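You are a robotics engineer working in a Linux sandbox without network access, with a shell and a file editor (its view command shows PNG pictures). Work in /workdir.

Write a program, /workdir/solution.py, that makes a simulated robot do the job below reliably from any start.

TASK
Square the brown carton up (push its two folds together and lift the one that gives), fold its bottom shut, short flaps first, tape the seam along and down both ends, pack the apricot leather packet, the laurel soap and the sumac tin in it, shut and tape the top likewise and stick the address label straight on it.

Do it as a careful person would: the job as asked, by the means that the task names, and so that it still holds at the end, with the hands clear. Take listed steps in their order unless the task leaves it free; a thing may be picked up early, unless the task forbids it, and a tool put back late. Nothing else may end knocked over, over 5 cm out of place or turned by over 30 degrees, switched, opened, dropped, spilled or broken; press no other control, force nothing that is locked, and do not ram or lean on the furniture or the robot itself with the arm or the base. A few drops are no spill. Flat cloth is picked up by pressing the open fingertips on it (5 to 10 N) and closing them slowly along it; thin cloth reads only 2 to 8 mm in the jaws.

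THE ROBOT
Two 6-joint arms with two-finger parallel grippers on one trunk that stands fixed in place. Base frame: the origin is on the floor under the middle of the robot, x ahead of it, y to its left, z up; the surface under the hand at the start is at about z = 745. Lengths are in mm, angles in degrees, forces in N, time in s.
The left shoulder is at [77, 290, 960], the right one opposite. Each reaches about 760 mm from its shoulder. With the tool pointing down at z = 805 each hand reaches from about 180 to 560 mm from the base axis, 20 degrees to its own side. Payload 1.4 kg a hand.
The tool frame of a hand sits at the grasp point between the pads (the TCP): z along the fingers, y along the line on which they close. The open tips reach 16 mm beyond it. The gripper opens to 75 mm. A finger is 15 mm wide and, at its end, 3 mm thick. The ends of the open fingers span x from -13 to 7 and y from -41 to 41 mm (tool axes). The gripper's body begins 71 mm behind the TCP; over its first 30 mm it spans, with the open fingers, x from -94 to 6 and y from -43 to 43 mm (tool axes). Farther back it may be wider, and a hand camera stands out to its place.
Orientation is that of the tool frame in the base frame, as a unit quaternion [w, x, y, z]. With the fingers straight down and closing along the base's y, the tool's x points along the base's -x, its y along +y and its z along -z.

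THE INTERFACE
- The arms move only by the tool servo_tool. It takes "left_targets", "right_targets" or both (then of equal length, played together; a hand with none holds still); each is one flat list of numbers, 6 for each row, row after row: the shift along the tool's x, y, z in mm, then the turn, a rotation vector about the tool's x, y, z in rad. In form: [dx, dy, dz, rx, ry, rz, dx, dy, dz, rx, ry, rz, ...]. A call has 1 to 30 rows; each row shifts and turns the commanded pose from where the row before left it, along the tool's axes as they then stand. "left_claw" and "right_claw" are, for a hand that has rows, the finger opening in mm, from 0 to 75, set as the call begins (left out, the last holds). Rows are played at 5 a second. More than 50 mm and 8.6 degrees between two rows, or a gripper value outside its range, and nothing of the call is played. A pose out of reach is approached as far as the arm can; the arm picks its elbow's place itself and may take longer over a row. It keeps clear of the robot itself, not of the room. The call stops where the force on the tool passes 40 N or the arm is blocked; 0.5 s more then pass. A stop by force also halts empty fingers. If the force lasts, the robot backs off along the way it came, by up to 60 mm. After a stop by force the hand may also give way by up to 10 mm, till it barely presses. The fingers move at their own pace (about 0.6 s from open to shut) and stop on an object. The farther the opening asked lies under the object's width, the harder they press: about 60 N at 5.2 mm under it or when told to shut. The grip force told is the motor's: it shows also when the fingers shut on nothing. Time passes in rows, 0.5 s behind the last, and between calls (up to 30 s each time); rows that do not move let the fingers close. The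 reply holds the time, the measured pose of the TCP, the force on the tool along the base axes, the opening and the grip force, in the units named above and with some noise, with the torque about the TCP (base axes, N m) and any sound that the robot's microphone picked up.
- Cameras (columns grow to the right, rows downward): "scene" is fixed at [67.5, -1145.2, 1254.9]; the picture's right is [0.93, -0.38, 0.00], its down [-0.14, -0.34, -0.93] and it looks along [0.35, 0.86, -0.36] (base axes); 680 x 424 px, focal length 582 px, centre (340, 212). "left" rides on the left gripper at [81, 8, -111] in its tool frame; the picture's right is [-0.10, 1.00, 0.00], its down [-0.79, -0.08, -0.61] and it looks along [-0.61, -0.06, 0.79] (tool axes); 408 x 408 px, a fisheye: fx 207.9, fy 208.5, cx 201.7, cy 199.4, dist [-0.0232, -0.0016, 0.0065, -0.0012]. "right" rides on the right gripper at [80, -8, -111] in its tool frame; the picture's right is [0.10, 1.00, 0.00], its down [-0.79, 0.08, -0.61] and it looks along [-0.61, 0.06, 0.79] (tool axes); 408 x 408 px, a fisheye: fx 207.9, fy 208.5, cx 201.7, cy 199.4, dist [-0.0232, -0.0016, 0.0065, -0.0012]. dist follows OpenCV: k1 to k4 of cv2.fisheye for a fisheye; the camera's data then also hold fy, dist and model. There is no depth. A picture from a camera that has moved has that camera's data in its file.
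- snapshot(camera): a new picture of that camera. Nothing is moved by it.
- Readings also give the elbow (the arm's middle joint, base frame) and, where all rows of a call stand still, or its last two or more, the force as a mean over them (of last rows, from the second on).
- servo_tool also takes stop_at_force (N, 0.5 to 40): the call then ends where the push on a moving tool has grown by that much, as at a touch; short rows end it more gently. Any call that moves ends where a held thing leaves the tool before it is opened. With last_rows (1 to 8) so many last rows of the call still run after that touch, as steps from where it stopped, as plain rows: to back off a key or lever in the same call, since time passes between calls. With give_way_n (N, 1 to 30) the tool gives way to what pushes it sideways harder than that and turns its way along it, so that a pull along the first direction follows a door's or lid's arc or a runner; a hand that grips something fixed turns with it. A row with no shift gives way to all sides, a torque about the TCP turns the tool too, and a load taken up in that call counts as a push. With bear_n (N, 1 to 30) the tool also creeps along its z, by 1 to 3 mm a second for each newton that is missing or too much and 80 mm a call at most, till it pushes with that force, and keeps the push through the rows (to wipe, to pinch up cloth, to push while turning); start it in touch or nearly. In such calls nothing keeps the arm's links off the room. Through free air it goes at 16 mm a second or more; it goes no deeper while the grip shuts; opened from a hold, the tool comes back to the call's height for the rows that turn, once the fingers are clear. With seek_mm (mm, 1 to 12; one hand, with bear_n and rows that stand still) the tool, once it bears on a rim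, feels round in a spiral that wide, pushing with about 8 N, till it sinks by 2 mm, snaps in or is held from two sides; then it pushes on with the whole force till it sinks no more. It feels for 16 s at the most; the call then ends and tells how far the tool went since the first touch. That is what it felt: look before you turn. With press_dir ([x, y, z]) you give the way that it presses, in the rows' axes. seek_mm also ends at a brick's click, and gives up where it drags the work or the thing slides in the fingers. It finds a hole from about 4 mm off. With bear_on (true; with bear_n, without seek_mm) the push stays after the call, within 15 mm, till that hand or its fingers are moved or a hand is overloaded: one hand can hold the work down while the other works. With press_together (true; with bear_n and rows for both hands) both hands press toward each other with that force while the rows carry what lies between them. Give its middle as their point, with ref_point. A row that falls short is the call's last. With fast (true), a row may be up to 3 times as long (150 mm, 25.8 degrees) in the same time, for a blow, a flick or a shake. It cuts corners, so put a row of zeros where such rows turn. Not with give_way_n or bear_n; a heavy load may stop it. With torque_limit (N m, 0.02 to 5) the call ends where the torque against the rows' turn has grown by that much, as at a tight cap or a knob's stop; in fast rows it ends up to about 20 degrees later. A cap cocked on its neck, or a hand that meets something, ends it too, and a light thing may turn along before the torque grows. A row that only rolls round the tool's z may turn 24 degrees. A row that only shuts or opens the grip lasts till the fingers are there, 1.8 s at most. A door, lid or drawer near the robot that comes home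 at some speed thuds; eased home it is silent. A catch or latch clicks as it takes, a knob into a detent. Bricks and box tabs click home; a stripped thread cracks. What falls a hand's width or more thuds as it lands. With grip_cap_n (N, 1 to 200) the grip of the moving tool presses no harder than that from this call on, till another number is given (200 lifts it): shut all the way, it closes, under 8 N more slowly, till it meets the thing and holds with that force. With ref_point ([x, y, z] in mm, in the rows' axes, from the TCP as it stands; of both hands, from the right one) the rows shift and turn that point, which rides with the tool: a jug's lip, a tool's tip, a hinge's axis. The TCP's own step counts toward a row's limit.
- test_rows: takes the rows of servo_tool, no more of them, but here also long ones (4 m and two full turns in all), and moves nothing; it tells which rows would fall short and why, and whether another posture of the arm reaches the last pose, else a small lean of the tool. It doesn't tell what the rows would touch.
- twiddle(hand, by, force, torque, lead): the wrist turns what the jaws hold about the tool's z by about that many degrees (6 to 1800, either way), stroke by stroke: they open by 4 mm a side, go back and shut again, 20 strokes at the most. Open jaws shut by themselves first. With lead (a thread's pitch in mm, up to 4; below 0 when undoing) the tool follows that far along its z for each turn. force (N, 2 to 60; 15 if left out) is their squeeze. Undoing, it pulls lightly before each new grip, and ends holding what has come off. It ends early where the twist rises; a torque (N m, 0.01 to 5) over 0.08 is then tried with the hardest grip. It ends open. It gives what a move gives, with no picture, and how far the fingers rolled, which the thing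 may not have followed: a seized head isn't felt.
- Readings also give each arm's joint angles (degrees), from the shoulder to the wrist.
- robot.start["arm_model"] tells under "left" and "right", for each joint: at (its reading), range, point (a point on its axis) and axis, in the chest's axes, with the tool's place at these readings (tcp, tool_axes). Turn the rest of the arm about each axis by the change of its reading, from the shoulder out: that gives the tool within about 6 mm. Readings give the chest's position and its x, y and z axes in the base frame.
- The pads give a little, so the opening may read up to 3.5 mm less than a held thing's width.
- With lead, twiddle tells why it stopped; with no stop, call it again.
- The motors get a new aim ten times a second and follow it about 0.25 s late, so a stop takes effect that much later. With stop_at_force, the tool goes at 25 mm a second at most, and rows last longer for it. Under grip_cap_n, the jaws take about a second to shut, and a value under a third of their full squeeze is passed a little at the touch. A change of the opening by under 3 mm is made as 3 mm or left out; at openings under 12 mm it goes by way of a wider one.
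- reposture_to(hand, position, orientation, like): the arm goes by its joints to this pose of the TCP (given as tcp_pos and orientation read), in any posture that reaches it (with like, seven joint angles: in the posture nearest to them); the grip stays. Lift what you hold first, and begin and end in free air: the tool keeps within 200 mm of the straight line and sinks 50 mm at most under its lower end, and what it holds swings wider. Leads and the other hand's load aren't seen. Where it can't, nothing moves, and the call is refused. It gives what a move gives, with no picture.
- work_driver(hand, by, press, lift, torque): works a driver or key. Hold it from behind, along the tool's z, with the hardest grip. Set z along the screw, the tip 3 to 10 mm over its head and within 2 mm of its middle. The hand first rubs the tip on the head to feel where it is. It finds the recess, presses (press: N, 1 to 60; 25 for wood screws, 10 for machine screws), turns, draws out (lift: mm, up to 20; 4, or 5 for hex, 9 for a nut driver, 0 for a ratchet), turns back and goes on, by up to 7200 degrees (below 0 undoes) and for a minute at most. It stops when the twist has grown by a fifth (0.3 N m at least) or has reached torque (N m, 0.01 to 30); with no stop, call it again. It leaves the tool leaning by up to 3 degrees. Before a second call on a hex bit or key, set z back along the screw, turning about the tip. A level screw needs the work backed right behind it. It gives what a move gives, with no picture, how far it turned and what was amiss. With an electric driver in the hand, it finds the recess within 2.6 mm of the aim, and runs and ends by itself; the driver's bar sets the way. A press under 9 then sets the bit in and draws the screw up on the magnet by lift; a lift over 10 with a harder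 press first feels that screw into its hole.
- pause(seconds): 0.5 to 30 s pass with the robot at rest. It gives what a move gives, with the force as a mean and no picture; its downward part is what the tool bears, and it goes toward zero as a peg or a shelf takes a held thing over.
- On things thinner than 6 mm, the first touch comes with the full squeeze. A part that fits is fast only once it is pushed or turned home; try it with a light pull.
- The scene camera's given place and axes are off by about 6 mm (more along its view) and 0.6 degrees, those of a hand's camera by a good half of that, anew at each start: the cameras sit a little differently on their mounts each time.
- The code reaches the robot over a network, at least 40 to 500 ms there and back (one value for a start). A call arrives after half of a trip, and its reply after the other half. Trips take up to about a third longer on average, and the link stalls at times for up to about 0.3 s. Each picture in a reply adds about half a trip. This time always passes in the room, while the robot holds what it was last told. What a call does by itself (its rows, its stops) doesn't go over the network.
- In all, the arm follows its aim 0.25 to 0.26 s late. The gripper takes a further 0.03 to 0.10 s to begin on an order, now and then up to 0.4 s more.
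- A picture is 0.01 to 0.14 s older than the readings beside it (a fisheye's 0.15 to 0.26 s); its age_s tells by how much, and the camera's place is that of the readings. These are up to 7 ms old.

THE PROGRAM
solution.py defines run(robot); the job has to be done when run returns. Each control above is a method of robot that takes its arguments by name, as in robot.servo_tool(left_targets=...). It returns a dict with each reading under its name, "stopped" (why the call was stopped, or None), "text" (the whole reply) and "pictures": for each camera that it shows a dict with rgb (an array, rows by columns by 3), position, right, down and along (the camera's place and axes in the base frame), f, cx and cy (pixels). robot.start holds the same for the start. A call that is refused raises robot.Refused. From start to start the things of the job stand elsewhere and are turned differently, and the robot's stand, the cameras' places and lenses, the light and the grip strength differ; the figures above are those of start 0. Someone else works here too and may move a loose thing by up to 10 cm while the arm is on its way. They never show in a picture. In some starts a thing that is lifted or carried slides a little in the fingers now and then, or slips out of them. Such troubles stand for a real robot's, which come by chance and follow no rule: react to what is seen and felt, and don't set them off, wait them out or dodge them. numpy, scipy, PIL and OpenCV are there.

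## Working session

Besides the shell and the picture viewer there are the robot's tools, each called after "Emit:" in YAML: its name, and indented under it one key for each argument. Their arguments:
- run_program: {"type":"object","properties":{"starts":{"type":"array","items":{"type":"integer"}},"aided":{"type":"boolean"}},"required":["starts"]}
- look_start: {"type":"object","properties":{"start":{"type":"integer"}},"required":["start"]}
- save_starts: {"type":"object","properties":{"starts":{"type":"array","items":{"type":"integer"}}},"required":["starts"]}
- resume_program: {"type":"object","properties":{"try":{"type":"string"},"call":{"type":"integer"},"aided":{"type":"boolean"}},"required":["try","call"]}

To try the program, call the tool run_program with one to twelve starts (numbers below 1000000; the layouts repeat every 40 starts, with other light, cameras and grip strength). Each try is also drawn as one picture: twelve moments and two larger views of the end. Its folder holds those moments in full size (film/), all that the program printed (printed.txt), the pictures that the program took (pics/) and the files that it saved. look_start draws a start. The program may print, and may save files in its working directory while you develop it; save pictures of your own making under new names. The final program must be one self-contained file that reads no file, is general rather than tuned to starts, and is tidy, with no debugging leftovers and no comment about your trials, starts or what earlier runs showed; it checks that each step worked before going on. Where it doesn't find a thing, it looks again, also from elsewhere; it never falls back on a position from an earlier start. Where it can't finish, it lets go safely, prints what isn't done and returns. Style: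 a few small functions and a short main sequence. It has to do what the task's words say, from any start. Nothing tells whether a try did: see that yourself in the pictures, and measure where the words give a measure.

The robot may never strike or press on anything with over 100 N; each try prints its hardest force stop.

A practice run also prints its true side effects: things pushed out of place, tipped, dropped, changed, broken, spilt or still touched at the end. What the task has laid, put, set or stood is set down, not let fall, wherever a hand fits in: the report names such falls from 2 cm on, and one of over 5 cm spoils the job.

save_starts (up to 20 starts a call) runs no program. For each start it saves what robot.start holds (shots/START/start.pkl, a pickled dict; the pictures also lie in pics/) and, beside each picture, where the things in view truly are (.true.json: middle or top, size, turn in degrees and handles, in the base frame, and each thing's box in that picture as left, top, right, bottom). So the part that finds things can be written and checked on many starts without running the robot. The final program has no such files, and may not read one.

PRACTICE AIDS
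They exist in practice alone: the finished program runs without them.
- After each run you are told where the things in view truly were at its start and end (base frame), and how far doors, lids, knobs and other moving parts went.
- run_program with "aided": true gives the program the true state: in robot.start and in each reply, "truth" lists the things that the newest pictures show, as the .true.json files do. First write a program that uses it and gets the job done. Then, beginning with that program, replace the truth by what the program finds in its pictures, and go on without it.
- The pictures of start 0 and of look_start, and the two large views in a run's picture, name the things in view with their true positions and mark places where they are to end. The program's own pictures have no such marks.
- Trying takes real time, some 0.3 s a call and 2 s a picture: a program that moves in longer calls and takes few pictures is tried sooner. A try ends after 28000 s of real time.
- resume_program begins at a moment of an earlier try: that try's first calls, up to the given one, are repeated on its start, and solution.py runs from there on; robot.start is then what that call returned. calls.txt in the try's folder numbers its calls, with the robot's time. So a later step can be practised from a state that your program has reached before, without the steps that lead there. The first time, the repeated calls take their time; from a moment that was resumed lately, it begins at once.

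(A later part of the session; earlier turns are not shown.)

```bash
cd /workdir; cat src/c_vision.py src/d_survey.py src/e_carton.py
```

```text
# ---------------------------------------------------------------- finding things

def shades(view):
    """Redness, yellowness and brightness of each pixel, against the table's."""
    logs = np.log(cv2.GaussianBlur(view.rgb, (0, 0), 0.6).astype(np.float32) + 8)
    return (logs @ [[1, 0, 1 / 3], [-1, 1, 1 / 3], [0, -1, 1 / 3]] - view.arm.tint).astype(np.float32)


def plan_view(views, z, xs, ys):
    """The shades of the level z as seen from above: at each place the median of the five steepest views."""
    grid = np.dstack([*np.meshgrid(xs, ys, indexing="ij"), np.full((len(xs), len(ys)), z)])
    layers, slants = [], []
    for view in views:
        uv, ray = view.pixels(grid).astype(np.float32), view.T[:3, 3] - grid
        seen = cv2.remap(view.clear(), uv, None, cv2.INTER_NEAREST) > 0
        layers.append(np.where(seen[..., None], cv2.remap(shades(view), uv, None, cv2.INTER_LINEAR), np.inf))
        slants.append(np.where(seen, np.hypot(ray[..., 0], ray[..., 1]) / ray[..., 2], np.inf))
    layers = np.sort(np.take_along_axis(np.array(layers), np.argsort(slants, axis=0)[:5, ..., None], 0), axis=0)
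    middle = np.isfinite(layers).sum(0, keepdims=True) // 2
    return np.nan_to_num(np.take_along_axis(layers, middle, 0)[0], posinf=-1)


def colours(plan):
    """How well each place of a plan view fits each colour, from 0 to 1."""
    red, yellow, light = np.moveaxis(plan, -1, 0)

    def every(*excess):
        return np.clip(0.5 + 5 * np.min(excess, axis=0), 0, 1)

    return {"red": every(red - 0.35, 0.1 - yellow), "green": every(-0.18 - red, yellow + 0.1),
            "orange": every(red - 0.05, yellow - 0.2), "white": every(light - 0.4, -0.15 - yellow),
            "black": every(-0.1 - red, -0.2 - yellow, 0.05 - light, light + 0.99),
            "wood": every(red + 0.12, yellow + 0.18),
            "card": every(light / 2 - 1.5 * red + 0.04, 0.55 - light, red + 0.2, 0.2 - np.abs(yellow))}


def spot(views, z, patches, yaws, near=(480, 0), reach=(330, 680)):
    """Where a pattern of patches (colour, weight, x, y, length, width) fits the level z best, and how well."""
    xs, ys = (np.arange(c - r, c + r, 4.0) for c, r in zip(near, reach))
    maps = colours(plan_view(views, z, xs, ys))
    size = int(max(np.hypot(abs(x) + a / 2, abs(y) + (b or a) / 2) for _, _, x, y, a, b in patches) / 4) + 1
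    cells = 4.0 * (np.indices((2 * size + 1,) * 2).transpose(1, 2, 0) - size)
    best = (-1, None)
    for yaw in yaws:
        score = 0
        for colour, weight, x, y, a, b in patches:
            off = np.abs(cells @ rz(yaw)[:2, :2] - [x, y])
            inside = (off <= [a / 2, b / 2]).all(-1) if b else np.linalg.norm(off, axis=-1) <= a / 2
            score += weight * cv2.filter2D(maps[colour], -1, inside / inside.sum(), borderType=cv2.BORDER_CONSTANT)
        i, j = np.unravel_index(score.argmax(), score.shape)
        if score[i, j] > best[0]:
            best = score[i, j], pose([xs[i], ys[j], TABLE], rz(yaw))
    return best


def outline(parts):
    """Points along the edges of blocks and of discs (which have two sizes only), and the edges' directions."""
    points, ways = [], []
    for T, half in parts:
        if len(half) == 2:
            turns = np.linspace(0, 2 * np.pi, int(half[0] * 0.6) + 8, endpoint=False)
            way = np.column_stack([-np.sin(turns), np.cos(turns), 0 * turns])
            local = np.column_stack([half[0] * np.cos(turns), half[0] * np.sin(turns), half[1] + 0 * turns])
        else:
            rows = [(np.roll([s, b, c], k) * half, np.eye(3)[k]) for k in range(3)
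                    for s in np.linspace(-1, 1, int(half[k] / 7) + 2)[1:-1]
                    for b in ((-1, 1) if half[k - 2] > 2 else (1,)) for c in ((-1, 1) if half[k - 1] > 2 else (1,))]
            local, way = map(np.array, zip(*rows))
        points.append(at(T, local))
        ways.append(way @ T[:3, :3].T)
    return np.vstack(points), np.vstack(ways)


def visible(view, points, parts):
    """Which points the view shows, with the parts in the way."""
    uv = np.clip(view.pixels(points).round().astype(int), 0, np.array(view.rgb.shape[1::-1]) - 1)
    seen = cv2.erode(view.clear(), np.ones((7, 7), np.uint8), borderValue=0)[uv[:, 1], uv[:, 0]] > 0
    for T, half in parts:
        half = np.maximum(np.r_[[0.75 * half[0]] * 2, half[1]] if len(half) == 2 else half - 0.7, 0.01)
        eye, ends = at(inv(T), view.T[:3, 3]), at(inv(T), points)
        hits = np.sort((np.array([-half, half])[:, None] - eye) / (ends - eye + 1e-9), axis=0)
        seen &= ~((hits[0].max(1) < hits[1].min(1)) & (hits[0].max(1) < 0.995))
    return seen


def edge_profiles(view, parts, points, ways, spread):
    """For each seen point: the edge strength across its edge, and how the model's numbers move it along that."""
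    seen = visible(view, points[0], parts)
    uv = view.pixels(points[:, seen])
    along = view.pixels(points[0, seen] + ways[seen]) - uv[0]
    along /= np.linalg.norm(along, axis=1, keepdims=True) + 1e-9
    across = along[:, ::-1] * [1, -1]
    moves = ((uv[1:] - uv[0]) * across).sum(-1).T * 10
    step = np.maximum(np.linalg.norm(moves * spread, axis=1) / 7, 0.4)[:, None]
    if not seen.any():
        return np.zeros((0, 41)), moves
    line = uv[0, :, None] + (step * np.arange(-21, 22))[..., None] * across[:, None]
    logs = np.log(view.rgb.astype(np.float32) + 25)
    cut = sum(cv2.remap(logs, (line + k * along[:, None]).astype(np.float32), None, cv2.INTER_LINEAR)
              for k in (-2, -1, 0, 1, 2)) / 5
    change = cut[:, 2:] - cut[:, :-2]
    strength = np.linalg.norm(change - 0.5 * change.mean(-1, keepdims=True), axis=-1)
    return strength / (strength.max(1, keepdims=True) + 0.025), moves / step


def fit(views, model, spread):
    """The numbers, from zero within about their spread, that lay the model on the pictures' edges, and how well."""
    rng, spread = np.random.default_rng(0), np.array(spread, float)
    x = np.zeros(len(spread))
    for scale in (1, 0.5, 0.22, 0.1, 0.04):
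        parts = model(x)
        points = np.array([outline(model(x + d))[0] for d in np.vstack([0 * x, 0.1 * np.eye(len(x))])])
        ways = outline(parts)[1]
        profiles, moves = map(np.vstack, zip(*[edge_profiles(v, parts, points, ways, scale * spread) for v in views]))
        if len(profiles) < 8:
            return x, 0.0
        pick = rng.permutation(len(profiles))[:900]
        profiles, moves, rows = profiles[pick], moves[pick], np.arange(len(pick))
        mean, cover = 0 * x, np.diag((1.3 * scale * spread) ** 2)
        for _ in range(10):
            tries = rng.multivariate_normal(mean, cover, 500)
            where = np.clip(20 + tries @ moves.T, 0, 39.99)
            cell, part = where.astype(int), where % 1
            score = (profiles[rows, cell] * (1 - part) + profiles[rows, cell + 1] * part).mean(1)
            best = np.argsort(0.004 * (((x + tries) / spread) ** 2).sum(1) - score)[:40]
            mean, cover = tries[best].mean(0), 0.8 * np.cov(tries[best].T) + 0.2 * cover
        x = x + mean
    return x, score[best].mean()


def moved(T, x):
    """T shifted by x[0], x[1] and x[3] along the base's axes and turned by x[2] about the vertical."""
    return pose(T[:3, 3] + [x[0], x[1], x[3]], rz(x[2]) @ T[:3, :3])


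def locate(views, T, parts, spread=(8, 8, 5, 3)):
    """Refines the pose of a rigid thing that stands level."""
    x, quality = fit(views, lambda x: [(moved(T, x) @ P, half) for P, half in parts], spread)
    return moved(T, x), quality


def lying(x, y, top, *size):
    """A block or a disc (diameter, height) with its top at this height."""
    return block(pose([x, y, top - size[-1] / 2]), *size)


# Each thing has its origin on the table: the level and pattern to spot it by, the turns to try, and its parts.
THINGS = {
    "carton": (8, [("card", 2.6, 75, 0, 370, 262), ("card", -1.6, 75, 0, 430, 322)], range(-135, -44, 4),
               [lying(75, 0, 11, 370, 262, 0), *[lying(40, v, 11, 0, 70, 0) for v in (-95, 95)]]),
    "soap": (37, [("green", 1.5, 0, 0, 58, 46), ("green", -0.5, 0, 0, 80, 70)], range(0, 180, 10),
             [lying(0, 0, 37, 58, 46, 32)]),
    "tin": (31, [("red", 1.5, 0, 0, 54, 0), ("red", -1.2, 0, 0, 90, 0), ("white", 0.7, 0, 0, 20, 0),
                 ("white", -0.7, 0, 0, 90, 0)], [0], [lying(0, 0, 31, 54, 26)]),
    "packet": (25, [("orange", 1.8, 0, 0, 110, 50), ("orange", -1.5, 0, 0, 140, 80), ("white", 0.6, 0, 0, 44, 22),
                    ("white", -0.6, 0, 0, 140, 80)], range(0, 180, 6), [lying(0, 0, 25, 110, 50, 20)]),
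    "label": (80, [("white", 1, 0, 0, 62, 100), ("white", -0.6, 0, 0, 110, 150), ("black", 0.7, 0, 37, 120, 110)],
              range(0, 360, 6), [lying(0, 0, 80, 62, 100, 0), lying(0, 37, 79.5, 120, 110, 75)]),
    "gun": (50, [("red", 0.7, 0, 0, 70, 0), ("orange", 0.6, 0, 0, 104, 0), ("red", 0.5, -122, -27.5, 125, 24)],
            range(0, 360, 5), [lying(0, 0, 59, 72, 2), lying(0, 0, 59, 104, 50), lying(103, -59, 60, 23, 50),
                               lying(-123, -27.5, 49, 125, 22, 34)]),
    "stand": (15, [("white", 1, 25, 0, 50, 340), ("white", -1, -25, 0, 50, 340)], range(-36, 37, 6), []),
}


def find(views, name, **where):
    """Where a thing is, and how sure the colours and the edges are of it."""
    z, patches, yaws, parts = THINGS[name]
    score, T = spot(views, TABLE + z, patches, yaws, **where)
    T, quality = locate(views, T, parts)
    return T, score, quality


def learn_tint(arm, views):
    plan = plan_view([v for v in views if v.arm is arm], TABLE, np.arange(260, 620, 10), np.arange(-300, 400, 10))
    arm.tint = arm.tint + np.median(plan.reshape(-1, 3), axis=0)


# ---------------------------------------------------------------- looking

ITEMS = ("packet", "soap", "tin")
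SURVEY = [[0, 9, 99, 72, 90, 0], [2, 33, 68, 78, 90, 80], [10, 23, 91, 58, 125, 32], [5, 0, 112, 26, 135, 80],
          [20, -3, 117, 14, 105, 11], [-8, 12, 104, 44, 90, -20], [38, 22, 88, 58, 97, 38], [36, 14, 96, 52, 80, -55],
          [25, 8, 98, 42, 50, -80], [10, 22, 84, 73, 90, -95], [14, 3, 119, 46, 52, -12], [30, 30, 72, 66, 112, -20]]


def note(bot, name, T):
    """Remembers where a thing lies on the table and keeps the arms off it."""
    bot.known[name] = T = pose([*T[:2, 3], TABLE], T[:3, :3])
    parts = [block(P, *(2 * half[[0, 0, 1]] if len(half) == 2 else 2 * half)) for P, half in THINGS[name][3]]
    if name == "gun":
        parts.append(block(pose([65, -25, 34], rz(-40)), 100, 40, 52))
    bot.room[name] = [(T @ P, half) for P, half in parts]
    return T


def peek(bot, side, target, distance=270, rolls=(0, 40, -40, 80, -80)):
    """Takes a picture of a place from as steeply above as the hand can get."""
    def ways():
        for far, tilt, roll in itertools.product((1, 1.25, 1.5), (0, 15, 30, 45), rolls):
            R = hand(bot.arm[side].bearing(target), tilt, roll)
            yield [pose(target - R @ (far * distance * unit([-0.26, 0, 0.96]) + [81, 0, -111]), R)]

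    bot.go(side, bot.choose(side, ways(), enough=30, least=15)[0], hold=2)
    return bot.look(side)


def look_round(bot, target, sides=SIDES, distance=330):
    """Takes two pictures of a place with each hand."""
    views = []
    for side in sides:
        if other(side) in sides and bot.apart(side, bot.arm[side].q)[0] < 120:
            bot.go(other(side), REST)
        views += [peek(bot, side, target, distance, rolls) for rolls in ((70, 50), (-70, -50))]
    return views


def see(bot, side, name, distance=260):
    """Finds a thing where it was last seen, or else from farther off and round about that place."""
    last = bot.known[name][:3, 3]
    for far, by in ((1, (0, 0, 0)), (1.3, (-70, 0, 0)), (1.3, (0, 150, 0)), (1.3, (0, -150, 0))):
        try:
            views = [peek(bot, side, last + by, far * distance, rolls) for rolls in ((40, 20, 0), (-40, -20, 0))]
        except Trouble:
            continue
        T, score, quality = find(views, name, near=last[:2], reach=(260 * far, 260 * far))
        print(name, T[:3, 3], heading(T[:3, 0]).round(), round(score, 2), round(quality, 2))
        if score > 0.75 and quality > 0.45:
            return note(bot, name, T)
    raise Trouble(f"the {name} is not to be seen")


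def survey(bot):
    """Looks over the table from many postures, calibrates the arms on these views and finds the things."""
    views = []
    for k in range(len(SURVEY)):
        bot.swing(left=SURVEY[k - 4], right=SURVEY[k], hold=2)
        views += [bot.look(side) for side in SIDES]
    if calibrate(list(bot.arm.values()), views) < 300:
        raise Trouble("the cameras' pictures do not agree")
    for arm in bot.arm.values():
        learn_tint(arm, views)
    found = {name: find(views, name)[0] for name in ("carton", "gun", "label", *ITEMS)}
    level = np.median([T[2, 3] for T in found.values()])
    for arm in bot.arm.values():
        arm.lift(TABLE - level)
    for view in views:
        view.place()
    for name, T in found.items():
        note(bot, name, T)
    survey_room(bot, views)


def survey_room(bot, views):
    """Notes the trays, the stand with the instructions and the wall beside the table."""
    bot.room["trays"] = [block(bot.known["gun"] @ pose([-21, 37, 6]), 340, 250, 12),
                         block(bot.known["label"] @ pose([0, -42, 6]), 180, 300, 12)]
    stand = spot(views, TABLE + 15, *THINGS["stand"][1:3], near=(690, 0), reach=(170, 450))[1]
    bot.room["stand"] = [block(stand @ pose([0, 0, 0], ry(12)) @ pose([70, 0, 150]), 160, 440, 330)]
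    ys = np.arange(300, 900, 4.0)
    wood = colours(plan_view(views, TABLE, np.arange(280, 700, 8.0), ys))["wood"].mean(0)
    bot.room["wall"] = [block(pose([400, ys[np.cumsum(wood - 0.3).argmax()] + 145, 1000]), 1600, 200, 1200)]


# ---------------------------------------------------------------- the carton's shape

# The carton's frame lies in its middle: x along the long walls, z toward the end that is worked on.
WALLS = ("far", "near", "left", "right")
BOARD = 3.6
FINGERS = np.array([(x, k * y, z) for z in np.linspace(16, -58, 16) for k in (-1, 1)
                    for thick in [np.interp(z, [-58, -30, -10, 16], [22, 15, 5, 3])]
                    for x, y in ((5, 0), (z - 22, 0), (5, thick), (z - 22, min(thick, 6)), (max(z - 22, -25), thick))])


def wall(B, name, corner=90.0):
    """A frame in the middle of a wall's inner face, with y outward; corner is the angle between the walls."""
    half = B @ pose(R=rz(180 * (name in ("near", "right"))))
    if name in ("left", "right"):
        return half @ pose(rz(corner) @ [75, 0, 0])
    return half @ pose([110, 0, 0], rz(corner - 180))


def flap(B, name, angle, corner=90.0, end=1):
    """A frame on a flap's outer face at its hinge, with y outward and z along the flap; 90 degrees is shut."""
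    hinge = 55.5 if name in ("left", "right") else 52
    return wall(B, name, corner) @ pose(R=ry(90 - 90 * end)) @ pose([0, 0, hinge], rx(angle)) @ pose([0, BOARD, 0])


def panels(B, upper, lower, corner=90.0):
    """The four walls and the eight flaps, at these angles, as blocks."""
    sizes = (150, 150, 220, 220)
    parts = [block(wall(B, name, corner) @ pose([0, BOARD / 2, 0]), size + 4, BOARD, 111 if size > 200 else 104)
             for name, size in zip(WALLS, sizes)]
    return parts + [block(flap(B, name, angle, corner, end) @ pose([0, -BOARD / 2, 37.5]), size - 6, BOARD, 75)
                    for end, angles in ((1, upper), (-1, lower)) for name, size, angle in zip(WALLS, sizes, angles)]


def tube(C, corner):
    """The frame of a carton that lies on its front wall, whose frame is C."""
    return C @ pose([0, 0, BOARD], rx(90)) @ pose(rz(corner) @ [75, 0, 0])


def touching(F, R, radius, along=0.0, finger=0, opening=0.0):
    """The pose in which one finger (or both, when shut) rests on the flap F with its tip this far from the hinge."""
    points = (FINGERS[finger * FINGERS[:, 1] >= 0] - [-1, 0, 16]) @ (F[:3, :3].T @ R).T
    return tip(at(F, [along, -points[points[:, 2] + radius < 77, 1].min(), radius]), R, y=finger * opening / 2)
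```

```bash
cd /workdir; cat src/f_square.py src/g_fold.py
```

```text
# ---------------------------------------------------------------- squaring the carton up

def facing(C, bearing, tilt, roll=0):
    """A hand's orientation, with its bearing counted from the way the lying carton's top points."""
    return C[:3, :3] @ hand(90 + bearing, tilt, roll)


def at_edge(C, v, z, opening=28, tilt=48):
    """The right hand with its lower fingertip at the near edge of the flat carton C."""
    R = facing(C, np.clip(-70 - heading(C[:3, 0]), 0, 15), tilt, -90)
    return tip(at(C, [115, v, z]), R, y=-np.sign(R[2, 1]) * (opening / 2 + 1.5))


def at_flap(C, radius, corner, bent=-44):
    """The right hand on the upper long flap, when that is bent up and the walls have opened to the corner angle."""
    p = [-35, -55.5, 9] + rx(bent) @ [0, -radius, 0] + ry(-corner) @ [150, 0, 0]
    return tip(at(C, p), C[:3, :3] @ rx(-44) @ rz(25) @ hand(90, 90, -90))


def on_flat(C, z):
    """The left hand on the middle of the flat carton."""
    p = at(C, [60, 5, z])
    return tip(p, facing(C, -25, max(25, tilt_for("left", p))))


def at_left_fold(C, u, z, lean, v=0):
    return tip(at(C, [u, v, z]), C[:3, :3] @ ry(-lean) @ hand(90, 10))


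def on_left_wall(C, corner, height):
    u, _, z = [-110, 0, BOARD] + ry(-corner) @ [15, 0, BOARD + height]
    return at_left_fold(C, u, z, 14, -40)


def at_right_fold(C, corner, lean, slide=0.0):
    R = C[:3, :3] @ ry(-lean) @ hand(90, np.interp(lean, [12, 40], [15, 32]))
    edge = [110 + slide + BOARD * np.sin(np.radians(corner)), 5, BOARD + 2] + ry(-corner) @ [150, 0, 0]
    return pose(at(C, edge) - R @ [-1, 4.5, -2], R)


def see_flat(bot):
    C = bot.known["carton"]
    views = [peek(bot, side, at(C, [u, -20, 0]), 300) for side, u in zip(SIDES, (-30, 190))]
    C, score, quality = find(views, "carton", near=C[:2, 3], reach=(330, 400))
    print("flat", C[:2, 3], heading(C[:3, 0]).round(), round(score, 2), round(quality, 2))
    if score < 0.8 or quality < 0.35:
        raise Trouble("the flat carton is not to be seen")
    return note(bot, "carton", C)


def handiness(bot, C):
    """The least room that the flat carton and the hands that open it would have at C."""
    poses = {"left": [on_flat(C, 50), at_left_fold(C, -126, 12, 5), on_left_wall(C, 2, 0)],
             "right": [at_edge(C, -148, 0), at_edge(C, -148, 32), at_flap(C, 40, 48), at_right_fold(C, 13, 10, 14),
                       at_right_fold(C, 148, 40, 135)]}
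    rim = at(C, outline(THINGS["carton"][3][:1])[0])
    return min(bot.spaces(rim, ("table", "carton")).min() + 8,
               *[bot.ease(side, [T], ("table", "carton", other(side))) for side in SIDES for T in poses[side]])


def roomy_place(bot, C):
    """The place near C where the flat carton can best be opened."""
    def worth(T):
        return min(handiness(bot, T), 20) - np.dot(gap(C, T), (0.02, 0.05))

    rng, best = np.random.default_rng(0), pose([465, C[1, 3], TABLE], rz(-82))
    most = worth(best)
    for scale in np.geomspace(40, 4, 300):
        T = moved(best, rng.normal(0, scale * np.array([0.6, 1, 0.25, 0])))
        most, best = max((most, best), (worth(T), T), key=lambda pair: pair[0])
    print("roomy", best[:2, 3], heading(best[:3, 0]).round(), round(handiness(bot, best)), "now", round(handiness(bot, C)))
    return best


def slide_flat(bot, C, to):
    """Presses on the flat carton with both hands and slides it."""
    def hands(T, z):
        places = zip(SIDES, at(T, [[-30, 0, z], [190, 0, z]]), at(C, [[-30, 0, z], [190, 0, z]]))
        return {side: tip(p, hand(bot.arm[side].bearing(first) / 2, max(15, tilt_for(side, p))), x=4)
                for side, p, first in places}

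    bot.meet(**hands(C, 50), claws=(50, 50))
    bot.move(**hands(C, 11), speed=60)
    bot.move(**hands(C, 11), left_push=-4 * UP, right_push=-4 * UP, hold=1)
    ways = {side: hands(to, 0)[side][:3, 3] - T[:3, 3] for side, T in hands(C, 0).items()}
    drag = {side + "_push": 1.6 * way / max(np.linalg.norm(way), 15) - 4 * UP for side, way in ways.items()}
    bot.move(**hands(blend(C, to, 0.15), 11), **drag, speed=30)
    beyond = shifted(to, 7 * unit(sum(ways.values())))
    bot.move(**hands(beyond, 11), speed=40, hold=2)
    bot.move(**hands(beyond, 11), left_push=0 * UP, right_push=0 * UP, hold=1)
    bot.move(**hands(beyond, 60), left_claw=0, right_claw=0)
    note(bot, "carton", to)


def lay_out(bot):
    """Slides the flat carton to where both hands can work on it."""
    bot.swing(left=REST, right=REST, left_claw=0, right_claw=0)
    C = see_flat(bot)
    to = roomy_place(bot, C)
    for _ in range(4):
        now = handiness(bot, C)
        if now > min(handiness(bot, to) - 5, 10) or now > -4 and gap(C, to)[0] < 15:
            return
        slide_flat(bot, C, to)
        C = see_flat(bot)


def hook_flap(bot):
    """Hooks a finger under the upper long flap where it overhangs, pinches it and bends it up; tells if it caught it."""
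    def bent(angle, opening=4):
        _, v, height = rx(-angle) @ [0, -68, 0]
        return at_edge(C, v - 55.5, z + 6 + height, opening, min(48, 90 - angle))

    C, right = bot.known["carton"], bot.arm["right"]
    bot.meet(on_flat(C, 50), at_edge(C, -143, 32), (50, 28))
    bot.move(left=on_flat(C, 22), right=at_edge(C, -143, 12))
    bot.move(left=on_flat(C, 9), right=at_edge(C, -143, -2), speed=30)
    bot.move(left=on_flat(C, 9), right=at_edge(C, -143, -2), left_push=-20 * UP, right_push=-2 * UP, hold=2)
    z = right.true()[2, 3] - at_edge(C, -143, 0)[2, 3]
    bot.move(right=[at_edge(C, -142, z + 2), at_edge(C, -126, z + 2)], right_push=0 * UP, speed=20)
    bot.move(right=at_edge(C, -123, z + 7), right_push=6 * C[:3, 1], speed=10)
    bot.move(right=at_edge(C, -123, z + 12, 4), right_claw=0, right_push=4 * C[:3, 1] + 2 * UP, speed=15, hold=3)
    print("z", z, "width", right.width)
    for angle in (15, 30, 45, 60):
        if 2 < right.width < 8.5:
            bot.move(right=bent(angle), right_push=5 * C[:3, :3] @ rx(-angle) @ UP, speed=15)
    caught = 2 < right.width < 8.5
    snap(bot, "bent")
    bot.move(right=bent(32 if caught else 3), right_push=0 * UP, speed=40)
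    bot.grip("right", 20)
    bot.move(left=on_flat(C, 50), right=back(right.goal, 35), left_push=0 * UP, speed=60)
    return caught


def lift_wall(bot):
    """Lifts the upper wall by its bent flap while the left hand rides on the left wall, so that the folds give."""
    C, start, bent = (bot.known[key] for key in ("carton", "corner", "bent"))
    bot.meet(on_left_wall(C, start, 35), at_flap(C, 98, start, bent), (0, 36))
    bot.move(left=on_left_wall(C, start, 0), right=at_flap(C, 58, start, bent), speed=40)
    bot.move(left=on_left_wall(C, start, -2), right=at_flap(C, 40, start), left_push=-8 * UP, speed=30)
    if bot.grip("right", 0, 5) > 1.5:
        for corner in (15, 30, 46):
            normal = C[:3, :3] @ ry(-corner) @ UP
            bot.move(left=on_left_wall(C, corner, -2), right=at_flap(C, 40, corner), left_push=-8 * normal,
                     right_push=3.5 * normal, speed=30)
        snap(bot, "lifted")
    bot.move(left=on_left_wall(C, 18, 0), right=at_flap(C, 40, 18), left_push=0 * UP, right_push=0 * UP, speed=40)
    bot.grip("right", 30)
    bot.move(left=on_left_wall(C, 18, 50), right=back(bot.arm["right"].goal, 50), speed=60)
    see_tube(bot, C, 10)


def crack_open(bot):
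    """Opens the carton a little, since folds that lie dead flat do not give to a push."""
    for _ in range(4):
        if hook_flap(bot):
            break
        see_flat(bot)
    else:
        raise Trouble("the fingers do not get under the flap")
    bot.known.update(corner=2, bent=-29)
    for _ in range(3):
        lift_wall(bot)
        if bot.known["corner"] > 7:
            return
    raise Trouble("the carton stays flat")


def see_tube(bot, C, corner, spread=8):
    """Measures where the carton lies on its front wall, how far it is open and how far its flap is bent."""
    def model(x):
        return panels(tube(moved(C, x), corner + x[4]), (0, 0, -29 + x[5], 0), (0, 0, 0, 0), corner + x[4])

    bot.room["carton"] = model(np.zeros(6))
    views = [peek(bot, side, at(tube(C, corner), [u, 0, 90]), 300) for side, u in zip(SIDES, (-60, 60))]
    x, quality = fit(views, model, (spread, spread, spread / 2, 2, spread / 2, 8))
    bot.known.update(carton=moved(C, x * [1, 1, 1, 0, 0, 0]), corner=corner + x[4], bent=-29 + x[5])
    bot.room["carton"] = model(x)
    return quality


def push_folds(bot):
    """Pushes the two folds together and lifts the right one over, far enough for the walls to stay square."""
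    C, start, arm = bot.known["carton"], bot.known["corner"], bot.arm["left"]
    left, right = functools.partial(at_left_fold, C), functools.partial(at_right_fold, C)
    bot.meet(left(-126, 40, 5), shifted(right(start, 10, 14), 45 * UP), (0, 0))
    arm.carry(contact=(-1, 0, 16))
    bot.move(left=left(-124, -4, 5), right=right(start, 10, 12), left_push=-UP, speed=40, hold=2)
    floor = at(inv(C) @ arm.true(), arm.contact)[2]
    print("floor", floor)
    bot.move(left=left(-114, floor, 5), right=right(start, 10), left_push=0 * UP, speed=20)
    for corner, force, z, lean, over, slide in ((start + 2, 7, 0, 5, 10, 0), (22, 9, 0, 5, 12, 0), (40, 7, 1, 5, 18, 0),
                                                (62, 5.3, 9, 12, 28, 0), (76, 5, 12, 24, 33, 65), (92, 4.7, 12, 35, 38, 135)):
        if corner > start:
            push = force * C[:3, :3] @ unit(ry(-corner) @ [150, 0, 0] + [220, 0, 0])
            down = (z > 5) * force / np.tan(np.radians(corner))
            bot.move(left=left(slide - 113, floor + z, lean), right=right(corner, over, slide),
                     left_push=push * [1, 1, 0] - down * UP, right_push=-push, speed=40)
            snap(bot, corner)
    bot.move(left=left(slide - 113, floor + z, 35), right=right(96, 40, slide), left_push=0 * UP,
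             right_push=-3.5 * C[:3, 0] - 8 * UP, speed=10)
    bot.move(left=[left(slide - 150, 50, 35), left(slide - 270, 190, 25)])
    arm.carry()
    for corner, side, down in ((110, 1.8, 8), (130, 1, 7), (148, 0, 6)):
        bot.move(right=right(corner, 40, slide), right_push=-side * C[:3, 0] - down * UP, speed=40, hold=2)
    bot.robot.pause(seconds=4)
    snap(bot, "over")
    bot.move(right=[right(corner, 40, slide) for corner in (130, 110, 90)], right_push=0 * UP, speed=60)
    bot.move(right=shifted(right(90, 30, slide + 30), 30 * UP))
    if see_tube(bot, C @ pose([slide - 20, 0, 0]), 89, 16) < 0.33 or abs(bot.known["corner"] - 90) > 9:
        raise Trouble("the carton is not square")


# ---------------------------------------------------------------- standing the carton up and folding its flaps

def pinch(F, skew, depth, along=0.0, camera=-1):
    """The pose of a hand that holds the flap F from above; its camera is on this side, its tips lean the other way."""
    z = ry(camera * skew) @ -UP
    return F @ tip([along, -BOARD / 2, depth], axes(z, [camera, 0, 0]))


def note_box(bot, B, upper, lower=None, corner=None):
    known = bot.known
    known.update(box=B, upper=np.array(upper, float), lower=known["lower"] if lower is None else lower,
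                 corner=known["corner"] if corner is None else corner)
    bot.room["carton"] = panels(B, known["upper"], known["lower"], known["corner"])


def see_box(bot, sides=SIDES, spread=8, bend=6):
    """Measures where the carton stands, how square it is and how its upper flaps stand."""
    def model(x):
        return panels(moved(B, x), upper + x[5:], lower, corner + x[4])

    B, upper, lower, corner = (bot.known[key] for key in ("box", "upper", "lower", "corner"))
    views = look_round(bot, at(B, [0, 0, 50]), sides)
    x, quality = fit(views, model, (spread, spread, spread / 2, 2, 4, *[bend] * 4))
    note_box(bot, moved(B, x), upper + x[5:], corner=corner + x[4])
    return quality


def stand_up(bot):
    """Takes the carton by its bent flap and stands it on its top flaps, bottom up."""
    def holding(B, sag=0):
        return pinch(flap(B, "left", bent - sag, corner), 38, 38)

    corner, bent = bot.known["corner"], bot.known["bent"]
    start, end = tube(bot.known["carton"], corner), pose([393, -69, TABLE + 130.5], rz(12.5))
    bot.meet(back(holding(start), 70), REST, (50, None))
    bot.move(left=holding(start), speed=60)
    print("grip", bot.grip("left", 0, 6, grip_cap_n=30))
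    bot.arm["left"].carry(0.8, at(inv(holding(start)), start[:3, 3]))
    way, turns = [], [heading(B[:3, 0]) for B in (start, end)]
    for s in np.linspace(0, 1, 9):
        B = pose(blend(start, end, s)[:3, 3] + np.sin(np.pi * s) * np.array([-40, 60, 0]),
                 rz(turns[0] + s ** 1.5 * (turns[1] - turns[0])) @ rx(90 - 90 * s))
        B[2, 3] = TABLE + 30 + np.abs(B[2, :3]) @ [114, 79, 131]
        way.append(holding(B, 4 * s))
    bot.move(left=way, speed=100, spin=25, hold=3)
    bot.move(left=shifted(holding(end, 2), 3 * UP), speed=30)
    bot.arm["left"].carry()
    bot.move(left=shifted(holding(end), 2 * UP), hold=2)
    bot.grip("left", 40, grip_cap_n=200)
    bot.move(left=back(holding(end), 60))
    note_box(bot, end, (0, 0, bent, 0), (0, 0, 0, 0))
    see_box(bot)


def hold_flap(bot, name, skew, camera, along=0):
    """Pinches an upper flap with the left hand, to keep the carton in its place."""
    B, upper, corner = (bot.known[key] for key in ("box", "upper", "corner"))
    grip = pinch(flap(B, name, upper[WALLS.index(name)], corner), skew, 41, along, camera)
    bot.meet(back(grip, 60), REST, (34, None))
    bot.move(left=grip, speed=60)
    if bot.grip("left", 0, 5) < 1.5:
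        raise Trouble(f"the {name} flap is not between the fingers")


def let_go(bot, side, width=34, away=60):
    bot.move(**{side: bot.arm[side].goal, side + "_push": 0 * UP})
    bot.grip(side, width)
    bot.move(**{side: back(bot.arm[side].goal, away)})
    bot.arm[side].carry()


def error(arm):
    """How far the point where the hand pushes lies from where it is meant to be."""
    return at(arm.true(), arm.contact) - at(arm.goal, arm.contact)


def bend(bot, side, name, turns, play=0):
    """Pushes a flap inward while the other hand holds the carton, keeps it there till it has set, and lets it back.

    The turns are the hand's bearing, tilt and roll at the start, half way and at the end. A short flap is pushed with
    shut fingers and folded far enough to spring back to level; a long one is pushed with one finger's pad.
    """
    def touch(angle):
        R = B[:3, :3] @ hand(*(np.interp(angle, [0, to / 2, to], values) for values in zip(*turns)))
        slack = play * np.clip((100 - angle) / 20, -1, 1) * np.clip(angle / 15, 0, 1) * B[:3, 0]
        return shifted(touching(flap(B, name, angle, corner), R, 56, 9 * short, finger, opening), give + slack)

    def press(angle, aside=0):
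        """Tells by how many degrees the flap lags, and by how far the finger has slid toward the flap's edge."""
        F = flap(B, name, angle - np.clip(lag, 0, 20), corner)
        force = np.interp(angle - upper[k], [0, 22, 90, 155], [0, 4.6, 4.6, 3.6]) * (1 if short else 1.5)
        push = F[:3, :3] @ [aside, -force - more, outward - np.interp(angle, [-10, 15, 50], [0, 1.5 if short else 3, 0])]
        if holder.width < 10:
            holder.contact = at(inv(holder.goal), at(touch(angle), pusher.contact))
        bot.move(**{side: touch(angle), side + "_push": push, other(side): holder.goal,
                    other(side) + "_push": -push * [0.8, 0.8, 0]}, speed=45)
        moved_by = error(holder) * [1, 1, 0] - give
        give[:] += 0.7 * moved_by
        give[:] *= 14 / max(np.linalg.norm(give), 14)
        _, behind, beyond = (error(pusher) - moved_by) @ flap(B, name, angle, corner)[:3, :3]
        print(f"{angle:.0f}:{behind:.0f}/{beyond:.0f}", end=" ")
        return behind, beyond

    B, corner, upper = (bot.known[key] for key in ("box", "corner", "upper"))
    pusher, holder, k, give = bot.arm[side], bot.arm[other(side)], WALLS.index(name), np.zeros(3)
    short, to, opening, finger = (True, 166 - 8 * k, 0, 0) if k < 2 else (False, 90, 50, 1 if side == "left" else -1)
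    pusher.carry(contact=(-1, finger * opening / 2, 14))
    if pusher.width < 10 and gap(pusher.goal, touch(upper[k]))[0] < 40:
        bot.grip(side, opening)
    else:
        bot.go(side, back(touch(upper[k] - 10), 35), opening)
    bot.move(**{side: touch(upper[k] - 10)}, speed=60)
    angle, lag, more, outward, asides = upper[k] - 5, 0, 0, 0, itertools.cycle((2.5, -2.5, 4, -4))
    for _ in range(26):
        last, angle = angle, min(to, angle + 15 - np.clip(lag - 3, 0, 15))
        lag, slid = press(angle, next(asides) if angle < last + 6 and angle < to else 0)
        more = np.clip(more + 0.1 * lag, 0 if angle < 100 else -1.5, 4)
        outward = np.clip(outward - 0.1 * slid * (angle > 35), -2.5, 2.5)
        if last == to and lag < 12:
            break
    else:
        raise Trouble(f"the {name} flap does not fold")
    bot.robot.pause(seconds=25)
    upper[k] = 0.6 * to
    note_box(bot, B, upper)
    way = [touch(angle) for angle in np.linspace(to, 0.6 * to - 12, 5)]
    bot.move(**{side: way[1], other(side): holder.goal}, left_push=0 * UP, right_push=0 * UP, speed=60)
    bot.move(**{side: way[2:] + [shifted(way[-1], 25 * UP)]}, speed=80)
    pusher.carry()
    snap(bot, "free")


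def fold_short(bot):
    hold_flap(bot, "near", 43, 1, 24)
    bend(bot, "right", "far", [(4, 50, 0), (13, 19, 0), (0, 30, 0)])
    let_go(bot, "left")
    upright = bot.known["upper"][2] > -15
    hold_flap(bot, "left", 20 + 7 * upright, -1, 90 * upright)
    bend(bot, "right", "near", [(44, 46, -46), (42, 22, -46), (48, 15, -45)] if upright else [(0, 10, 0)] * 3, play=4)


def fold_long(bot):
    bend(bot, "right", "right", [(55, 40, -52)] * 3)
    B = bot.known["box"]
    stop = tip(at(B, [0, -84, 43]), B[:3, :3] @ hand(90, 46))
    bot.arm["right"].carry(contact=(-6, 0, 14))
    bot.go("right", shifted(stop, -25 * B[:3, 1]), 70)
    bot.move(right=stop, speed=50)
    bend(bot, "left", "left", [(-55, 40, 52)] * 3)
    bot.move(right=shifted(stop, -25 * B[:3, 1]))
    bot.arm["right"].carry()
    print(see_box(bot), bot.known["upper"], bot.known["corner"])
```

```bash
cd /workdir; cat src/h_tape.py src/i_turn.py
```

```text
# ---------------------------------------------------------------- taping

ROLLER = np.array([103, -59, 34.0])
GUN_BALLS = [(0, 0, 34, 56), (103, -59, 22, 13), (103, -59, 46, 13), (70, -35, 12, 22), (70, -35, 45, 20),
             *[(x, -27.5, 32, 20) for x in (-90, -120, -150, -172)]]
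HOLD = 22
GUN_GRIP = tip([-72, -27.5, 12], ry(-40) @ DOWN)


def hold_gun(bot, held):
    """Notes how the gun lies in the right hand."""
    bot.known["held"] = held
    bot.arm["right"].carry(4.0, at(held, [-10, -10, 30]), at(held, ROLLER), [(*at(held, b[:3]), b[3]) for b in GUN_BALLS])


def rolling(bot, x, z, angle):
    """The right hand's pose with the gun's roller at this place over the seam and its nose down by the angle."""
    return bot.known["box"] @ pose([x, 0, z], ry(angle) @ rx(90)) @ pose(-ROLLER) @ inv(bot.known["held"])


def handle_rim(view):
    """The outline of the gun's red handle, whose end fills the middle of the right camera's picture."""
    red = cv2.morphologyEx(np.uint8(shades(view)[..., 0] > 0.4), cv2.MORPH_OPEN, np.ones((5, 5)))
    rims = [rim for rim in cv2.findContours(red, cv2.RETR_EXTERNAL, cv2.CHAIN_APPROX_NONE)[0] if len(rim) > 250]
    if not rims or view.opening < 15:
        raise Trouble("the tape gun is not in the hand")
    return max(rims, key=cv2.contourArea)


def check_gun(bot):
    """Measures how far the gun has turned and slid in the fingers since it was gripped; returns the picture too."""
    def slid(x):
        return pose(R=ry(x[0] - 1)) @ held @ pose([x[1] - 1, 0, 0])

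    def misfit(x):
        return [cv2.pointPolygonTest(rim, uv, True) for uv in view.pixels(at(view.hand @ slid(x), points)).tolist()]

    view, (held, points), x = bot.look("right"), bot.known["gripped"], np.ones(2)
    rim = handle_rim(view)
    view.covered = [cv2.convexHull(rim)]
    for scale in (20, 2):
        x = least_squares(misfit, x, loss="cauchy", f_scale=scale, diff_step=0.05).x
    print("slid", x - 1)
    hold_gun(bot, slid(x))
    return abs(x[0] - 1), view


def lift_gun(bot):
    G = see(bot, "right", "gun")
    bot.go("right", shifted(G @ GUN_GRIP, 60 * UP), 50)
    bot.settle("right", shifted(G @ GUN_GRIP, 35 * UP))
    bot.move(right=G @ GUN_GRIP, speed=50, hold=2)
    bot.grip("right", 0, 7)
    view = bot.look("right")
    eye, held = inv(G) @ view.T, inv(view.hand) @ G
    rays = view.bearings(handle_rim(view)[::6, 0]) @ eye[:3, :3].T
    bot.known["gripped"] = held, rays * (-182 - eye[0, 3]) / rays[:, :1] + eye[:3, 3]
    hold_gun(bot, held)
    del bot.room["gun"]
    bot.move(right=shifted(G @ GUN_GRIP, 90 * UP), speed=60)
    bot.go("right", shifted(rolling(bot, 60, 50, 50), -170 * bot.known["box"][:3, 1]), hold=2)


def take_gun(bot):
    """Takes the gun by its handle and stands it up; takes it anew if it turns in the fingers."""
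    lift_gun(bot)
    for _ in range(3):
        if check_gun(bot)[0] < 2:
            return
        put_gun(bot)
        lift_gun(bot)


def put_gun(bot):
    """Lays the gun back where it lay."""
    G, arm = bot.known["gun"], bot.arm["right"]
    bot.go("right", shifted(G @ inv(bot.known["held"]), 70 * UP), hold=2)
    check_gun(bot)
    down = G @ inv(bot.known["held"])
    bot.move(right=shifted(down, 15 * UP), speed=50, hold=2)
    snap(bot, "over")
    bot.move(right=shifted(down, 2 * UP), speed=20, hold=1)
    arm.carry()
    bot.move(right=down, hold=3)
    snap(bot, "down")
    bot.grip("right", 50)
    bot.move(right=shifted(down, 70 * UP), speed=80)
    note(bot, "gun", G)


def hold_down(bot, x, bearing, tilt, steps):
    """Presses on the top with the left hand's open fingertips, one on each long flap."""
    def on(z):
        return tip(at(B, [x, 0, z]), B[:3, :3] @ hand(bearing, tilt), x=4)

    B = bot.known["box"]
    bot.go("left", on(steps[0][0] + 25), 75)
    bot.arm["left"].carry(contact=(4, 0, 16))
    for z, force in steps:
        bot.move(left=on(z), left_push=-force * UP, speed=30, hold=1)
    note_box(bot, B, [90] * 4)


def lift_off(bot):
    left = bot.arm["left"]
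    bot.move(left=left.goal, left_push=0 * UP, hold=1)
    bot.move(left=[shifted(left.goal, bot.known["box"][:3, :3] @ by) for by in ([-10, 10, 14], [-20, 140, 35])], speed=80)
    left.carry()


def roll(bot, x, z, angle, along=0, up=0, tries=1):
    """Leads the roller to a place over the seam with this push, and tells where it got to."""
    B, left, right, off = bot.known["box"], bot.arm["left"], bot.arm["right"], np.zeros(3)
    brace = dict(left=left.goal, left_push=B[:3, :3] @ [-0.4 * along, 0, -HOLD]) if left.push.any() else {}
    for _ in range(tries):
        aim = shifted(rolling(bot, x, z, angle), B[:3, :3] @ [-off[0], bot.known["aside"], -off[2]])
        if not bot.move(right=aim, right_push=B[:3, :3] @ [along, 0, up], speed=30, spin=15, hold=2, **brace):
            raise Trouble("the tape gun is stuck")
        got = at(inv(B) @ right.true(), right.contact)
        bot.known["aside"] = np.clip(bot.known["aside"] - 0.7 * got[1], -25, 25)
        off = (got - [x, 0, z]) * [along == 0, 0, up == 0] * 0.8
        print(bot.robot.n, np.array([x, z, angle]), got, right.felt() @ B[:3, :3])
    return got


def lay_tape(bot, where, way):
    """Presses the roller along the way, and listens for the tape coming off its roll."""
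    bot.heard = ""
    for x, z, angle, along, up in way:
        got = roll(bot, x, z, angle, along, up, 2 if up == 0 else 1)
        if np.abs(got - [x, 0, z]).max() > 22:
            raise Trouble(f"the roller has lost {where}")
    if "rip" not in bot.heard:
        print(f"no tape is laid on {where}")


def see_seam(bot):
    """Measures the carton from the hand that holds the gun, so that the arm's errors drop out."""
    def model(x):
        return panels(moved(B, x), [90] * 4, bot.known["lower"], bot.known["corner"])

    B = bot.known["box"]
    x, quality = fit([check_gun(bot)[1]], model, (7, 7, 1.5, 5))
    if quality < 0.3:
        raise Trouble("the seam is not to be seen")
    note_box(bot, moved(B, x), [90] * 4)


def tape_far_end(bot):
    hold_down(bot, -78, -25, 31, ((100, 0), (86, 5), (74, 9), (63, 13), (60, HOLD)))
    bot.go("right", rolling(bot, 160, 10, 66), hold=3)
    see_seam(bot)
    roll(bot, 138, 4, 73, tries=2)
    end = roll(bot, 126, 4, 76, -2, tries=2)[0]
    lay_tape(bot, "the far end", [(end - 3, z, angle, -5.5, 0) for z, angle in ((4, 76), (26, 72), (46, 68))])
    snap(bot, "far")
    roll(bot, end, 52, 65, -1)
    roll(bot, end + 2, 76, 64)
    return end - 11.5


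def tape_seam(bot, edge):
    for x in np.arange(edge - 12, edge - 40, -9):
        roll(bot, x, 80, 65, tries=2)
        top = roll(bot, x, 71, 65, up=-2)[2]
        if top > 62:
            break
    lay_tape(bot, "the top", [(x, top, 65, -1, -7), (x - 28, top, 66, -1.5, -9)])
    lift_off(bot)
    check_gun(bot)
    lay_tape(bot, "the top", [(x, top, angle, -0.5, -7.5) for x, angle in ((40, 52), (-30, 48), (-101, 47))])
    return top - 11.5


def tape_near_end(bot, top):
    hold_down(bot, 35, -70, 45, ((63, 0), (60, HOLD)))
    roll(bot, -108, top + 12, 46, up=-2)
    for x in (-130, -140, -150):
        roll(bot, x, top + 10, 45)
        if roll(bot, x, top - 9, 44)[2] < top + 3:
            break
    end = roll(bot, -127, top - 9, 44, 1.5, tries=2)[0]
    lay_tape(bot, "the near end", [(end + 2, top - down, angle, 5.5, 0) for down, angle in ((9, 44), (28, 43), (46, 43))])
    return end


def cut_tape(bot, end, top):
    """Tips the blade onto the tape; if that does not part it, it parts as the gun is drawn away."""
    bot.heard = ""
    for out, angle in ((-2, 49), (0, 55), (4, 62), (8, 68)):
        if "snap" not in bot.heard:
            roll(bot, end - out, top - 44, angle, 4)
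    snap(bot, "cut")
    roll(bot, end - 18, top - 40, 55)
    roll(bot, end - 18, top + 50, 50)
    roll(bot, end - 8, top + 95, 44)
    lift_off(bot)


def tape(bot):
    """Rolls one strip up the far wall, along the seam and down the near wall, and cuts it."""
    bot.known["aside"] = 0
    top = tape_seam(bot, tape_far_end(bot))
    cut_tape(bot, tape_near_end(bot, top), top)


# ---------------------------------------------------------------- turning the carton over

PLACE = pose([437, -70, TABLE + 59.3], rz(14))


def tumbling(bot, to, angle, s, lift):
    """The carton's pose part of the way to a place, while it tips forward, this far above the table."""
    B, known = bot.known["box"], bot.known
    swing = wrap(heading(to[:3, 1]) - heading(B[:3, 1]))
    T = pose(B[:3, 3] + s * (to[:3, 3] - B[:3, 3]), rz(s * swing) @ B[:3, :3] @ ry(s * angle))
    lowest = outline(panels(T, known["upper"], known["lower"], known["corner"]))[0][:, 2].min()
    return shifted(T, (TABLE + lift - lowest) * UP)


def tipped(T, edge, angle):
    """The pose T tipped back by the angle about a crosswise edge."""
    return T @ pose(edge, ry(-angle)) @ pose(-np.array(edge))


def lay_on_end(bot):
    """Takes the carton between a pad of each hand, near an upper corner, and lets it turn onto its far end."""
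    def hands(steps, out=0):
        ways = {side: [] for side in SIDES}
        for (T, angle), (side, sign, *rolls) in itertools.product(steps, (("left", 1, -45, -15, -22), ("right", -1, -55, 3, 14))):
            R = rz(heading(T[:3, 1]) - 90) @ ry(np.interp(angle, [0, 60, 90], rolls)) @ hand(-90 * sign, 45, 90 * sign)
            ways[side].append(tip(at(T, [-92, (78.6 + out) * sign, 31]), R, y=-33.5 * np.sign(R[2, 1])))
        return ways

    def squeeze(T, force, down=0):
        return dict(left_push=-force * T[:3, 1] - down * UP, right_push=force * T[:3, 1] - down * UP)

    B, end, edge = bot.known["box"], pose([484, -48, TABLE + 113.6], rz(-15) @ ry(90)), [113.6, 0, -130.5]
    start = {side: way[0] for side, way in hands([(B, 0)], 18).items()}
    for side, arm in bot.arm.items():
        arm.carry(contact=(-1, -33.5 * np.sign(start[side][2, 1]), 16))
    bot.meet(**start, claws=(67, 67))
    bot.move(**hands([(B, 0)]), speed=30)
    bot.move(**hands([(B, 0)]), **squeeze(B, 8), hold=3)
    tips = [at(arm.true(), arm.contact) for arm in bot.arm.values()]
    print("span", at(inv(B), tips))
    snap(bot, "grip")
    if abs((tips[0] - tips[1]) @ B[:3, 1] - 157) > 15:
        raise Trouble("the carton is not between the hands")
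    way = [(tumbling(bot, tipped(end, edge, 30), 60, s, 10), 60 * s) for s in np.linspace(0, 1, 7)[1:]]
    bot.move(**hands(way[:3]), **squeeze(way[2][0], 8, -0.4), speed=50, spin=20)
    snap(bot, "mid")
    bot.move(**hands(way[3:]), **squeeze(end, 8, -0.4), speed=50, spin=20, hold=2)
    snap(bot, "up")
    bot.move(**hands([(tipped(end, edge, angle), 90 - angle) for angle in (30, 22, 15)]), **squeeze(end, 7), speed=40)
    snap(bot, "15")
    bot.move(**hands([(tipped(end, edge, angle), 90 - angle) for angle in (7, 0)]), **squeeze(end, 6, 1), speed=40, hold=2)
    snap(bot, "end")
    bot.move(**hands([(end, 90)]), **squeeze(end, 0), hold=3)
    bot.move(**hands([(end, 90)], 18), speed=40)
    for arm in bot.arm.values():
        arm.carry()
    note_box(bot, end @ pose([0, 0, -18], ry(180)), [0] * 4, [90] * 4, 180 - bot.known["corner"])
    snap(bot, "free")


def set_upright(bot):
    """Takes the carton by a top flap and sets it on its bottom; for the last part it turns in a loose grip."""
    def holding(T, skew):
        return pinch(flap(T, "left", bot.known["upper"][2], bot.known["corner"]), skew, 41, 20)

    def tip_to(angle):
        return tipped(PLACE, [-113.6, 0, -59.3], angle)

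    B = bot.known["box"]
    bot.meet(back(holding(B, -12), 48), REST, (40, None))
    bot.move(left=holding(B, -12), speed=50, hold=1)
    if bot.grip("left", 0, 6, grip_cap_n=30) < 1.5:
        raise Trouble("the flap is not between the fingers")
    bot.arm["left"].carry(0.8, at(inv(holding(B, -12)), B[:3, 3]))
    snap(bot, "gripped")
    bot.move(left=[holding(tumbling(bot, tip_to(32), 58, s, 20), -12) for s in np.linspace(0, 1, 6)], speed=80, spin=25)
    snap(bot, "tipped")
    bot.move(left=holding(tip_to(32), -12), speed=30)
    bot.arm["left"].carry()
    bot.move(left=[holding(tip_to(angle), 20 - angle) for angle in (32, 24, 16)], left_push=-UP, speed=30, grip_cap_n=4)
    snap(bot, "pivot")
    bot.move(left=[holding(tip_to(angle), 20 - angle) for angle in (8, 0)], left_push=-2 * UP, speed=30, hold=2)
    snap(bot, "down")
    bot.move(left=holding(PLACE, 20), left_push=0 * UP, grip_cap_n=200, left_claw=34, hold=3)
    bot.move(left=back(holding(PLACE, 20), 60))
    note_box(bot, PLACE, bot.known["upper"])


def turn_over(bot):
    lay_on_end(bot)
    print(see_box(bot), bot.known["box"][:3, 3])
    set_upright(bot)
    print(see_box(bot), bot.known["box"][:3, 3], heading(bot.known["box"][:3, 0]))
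```

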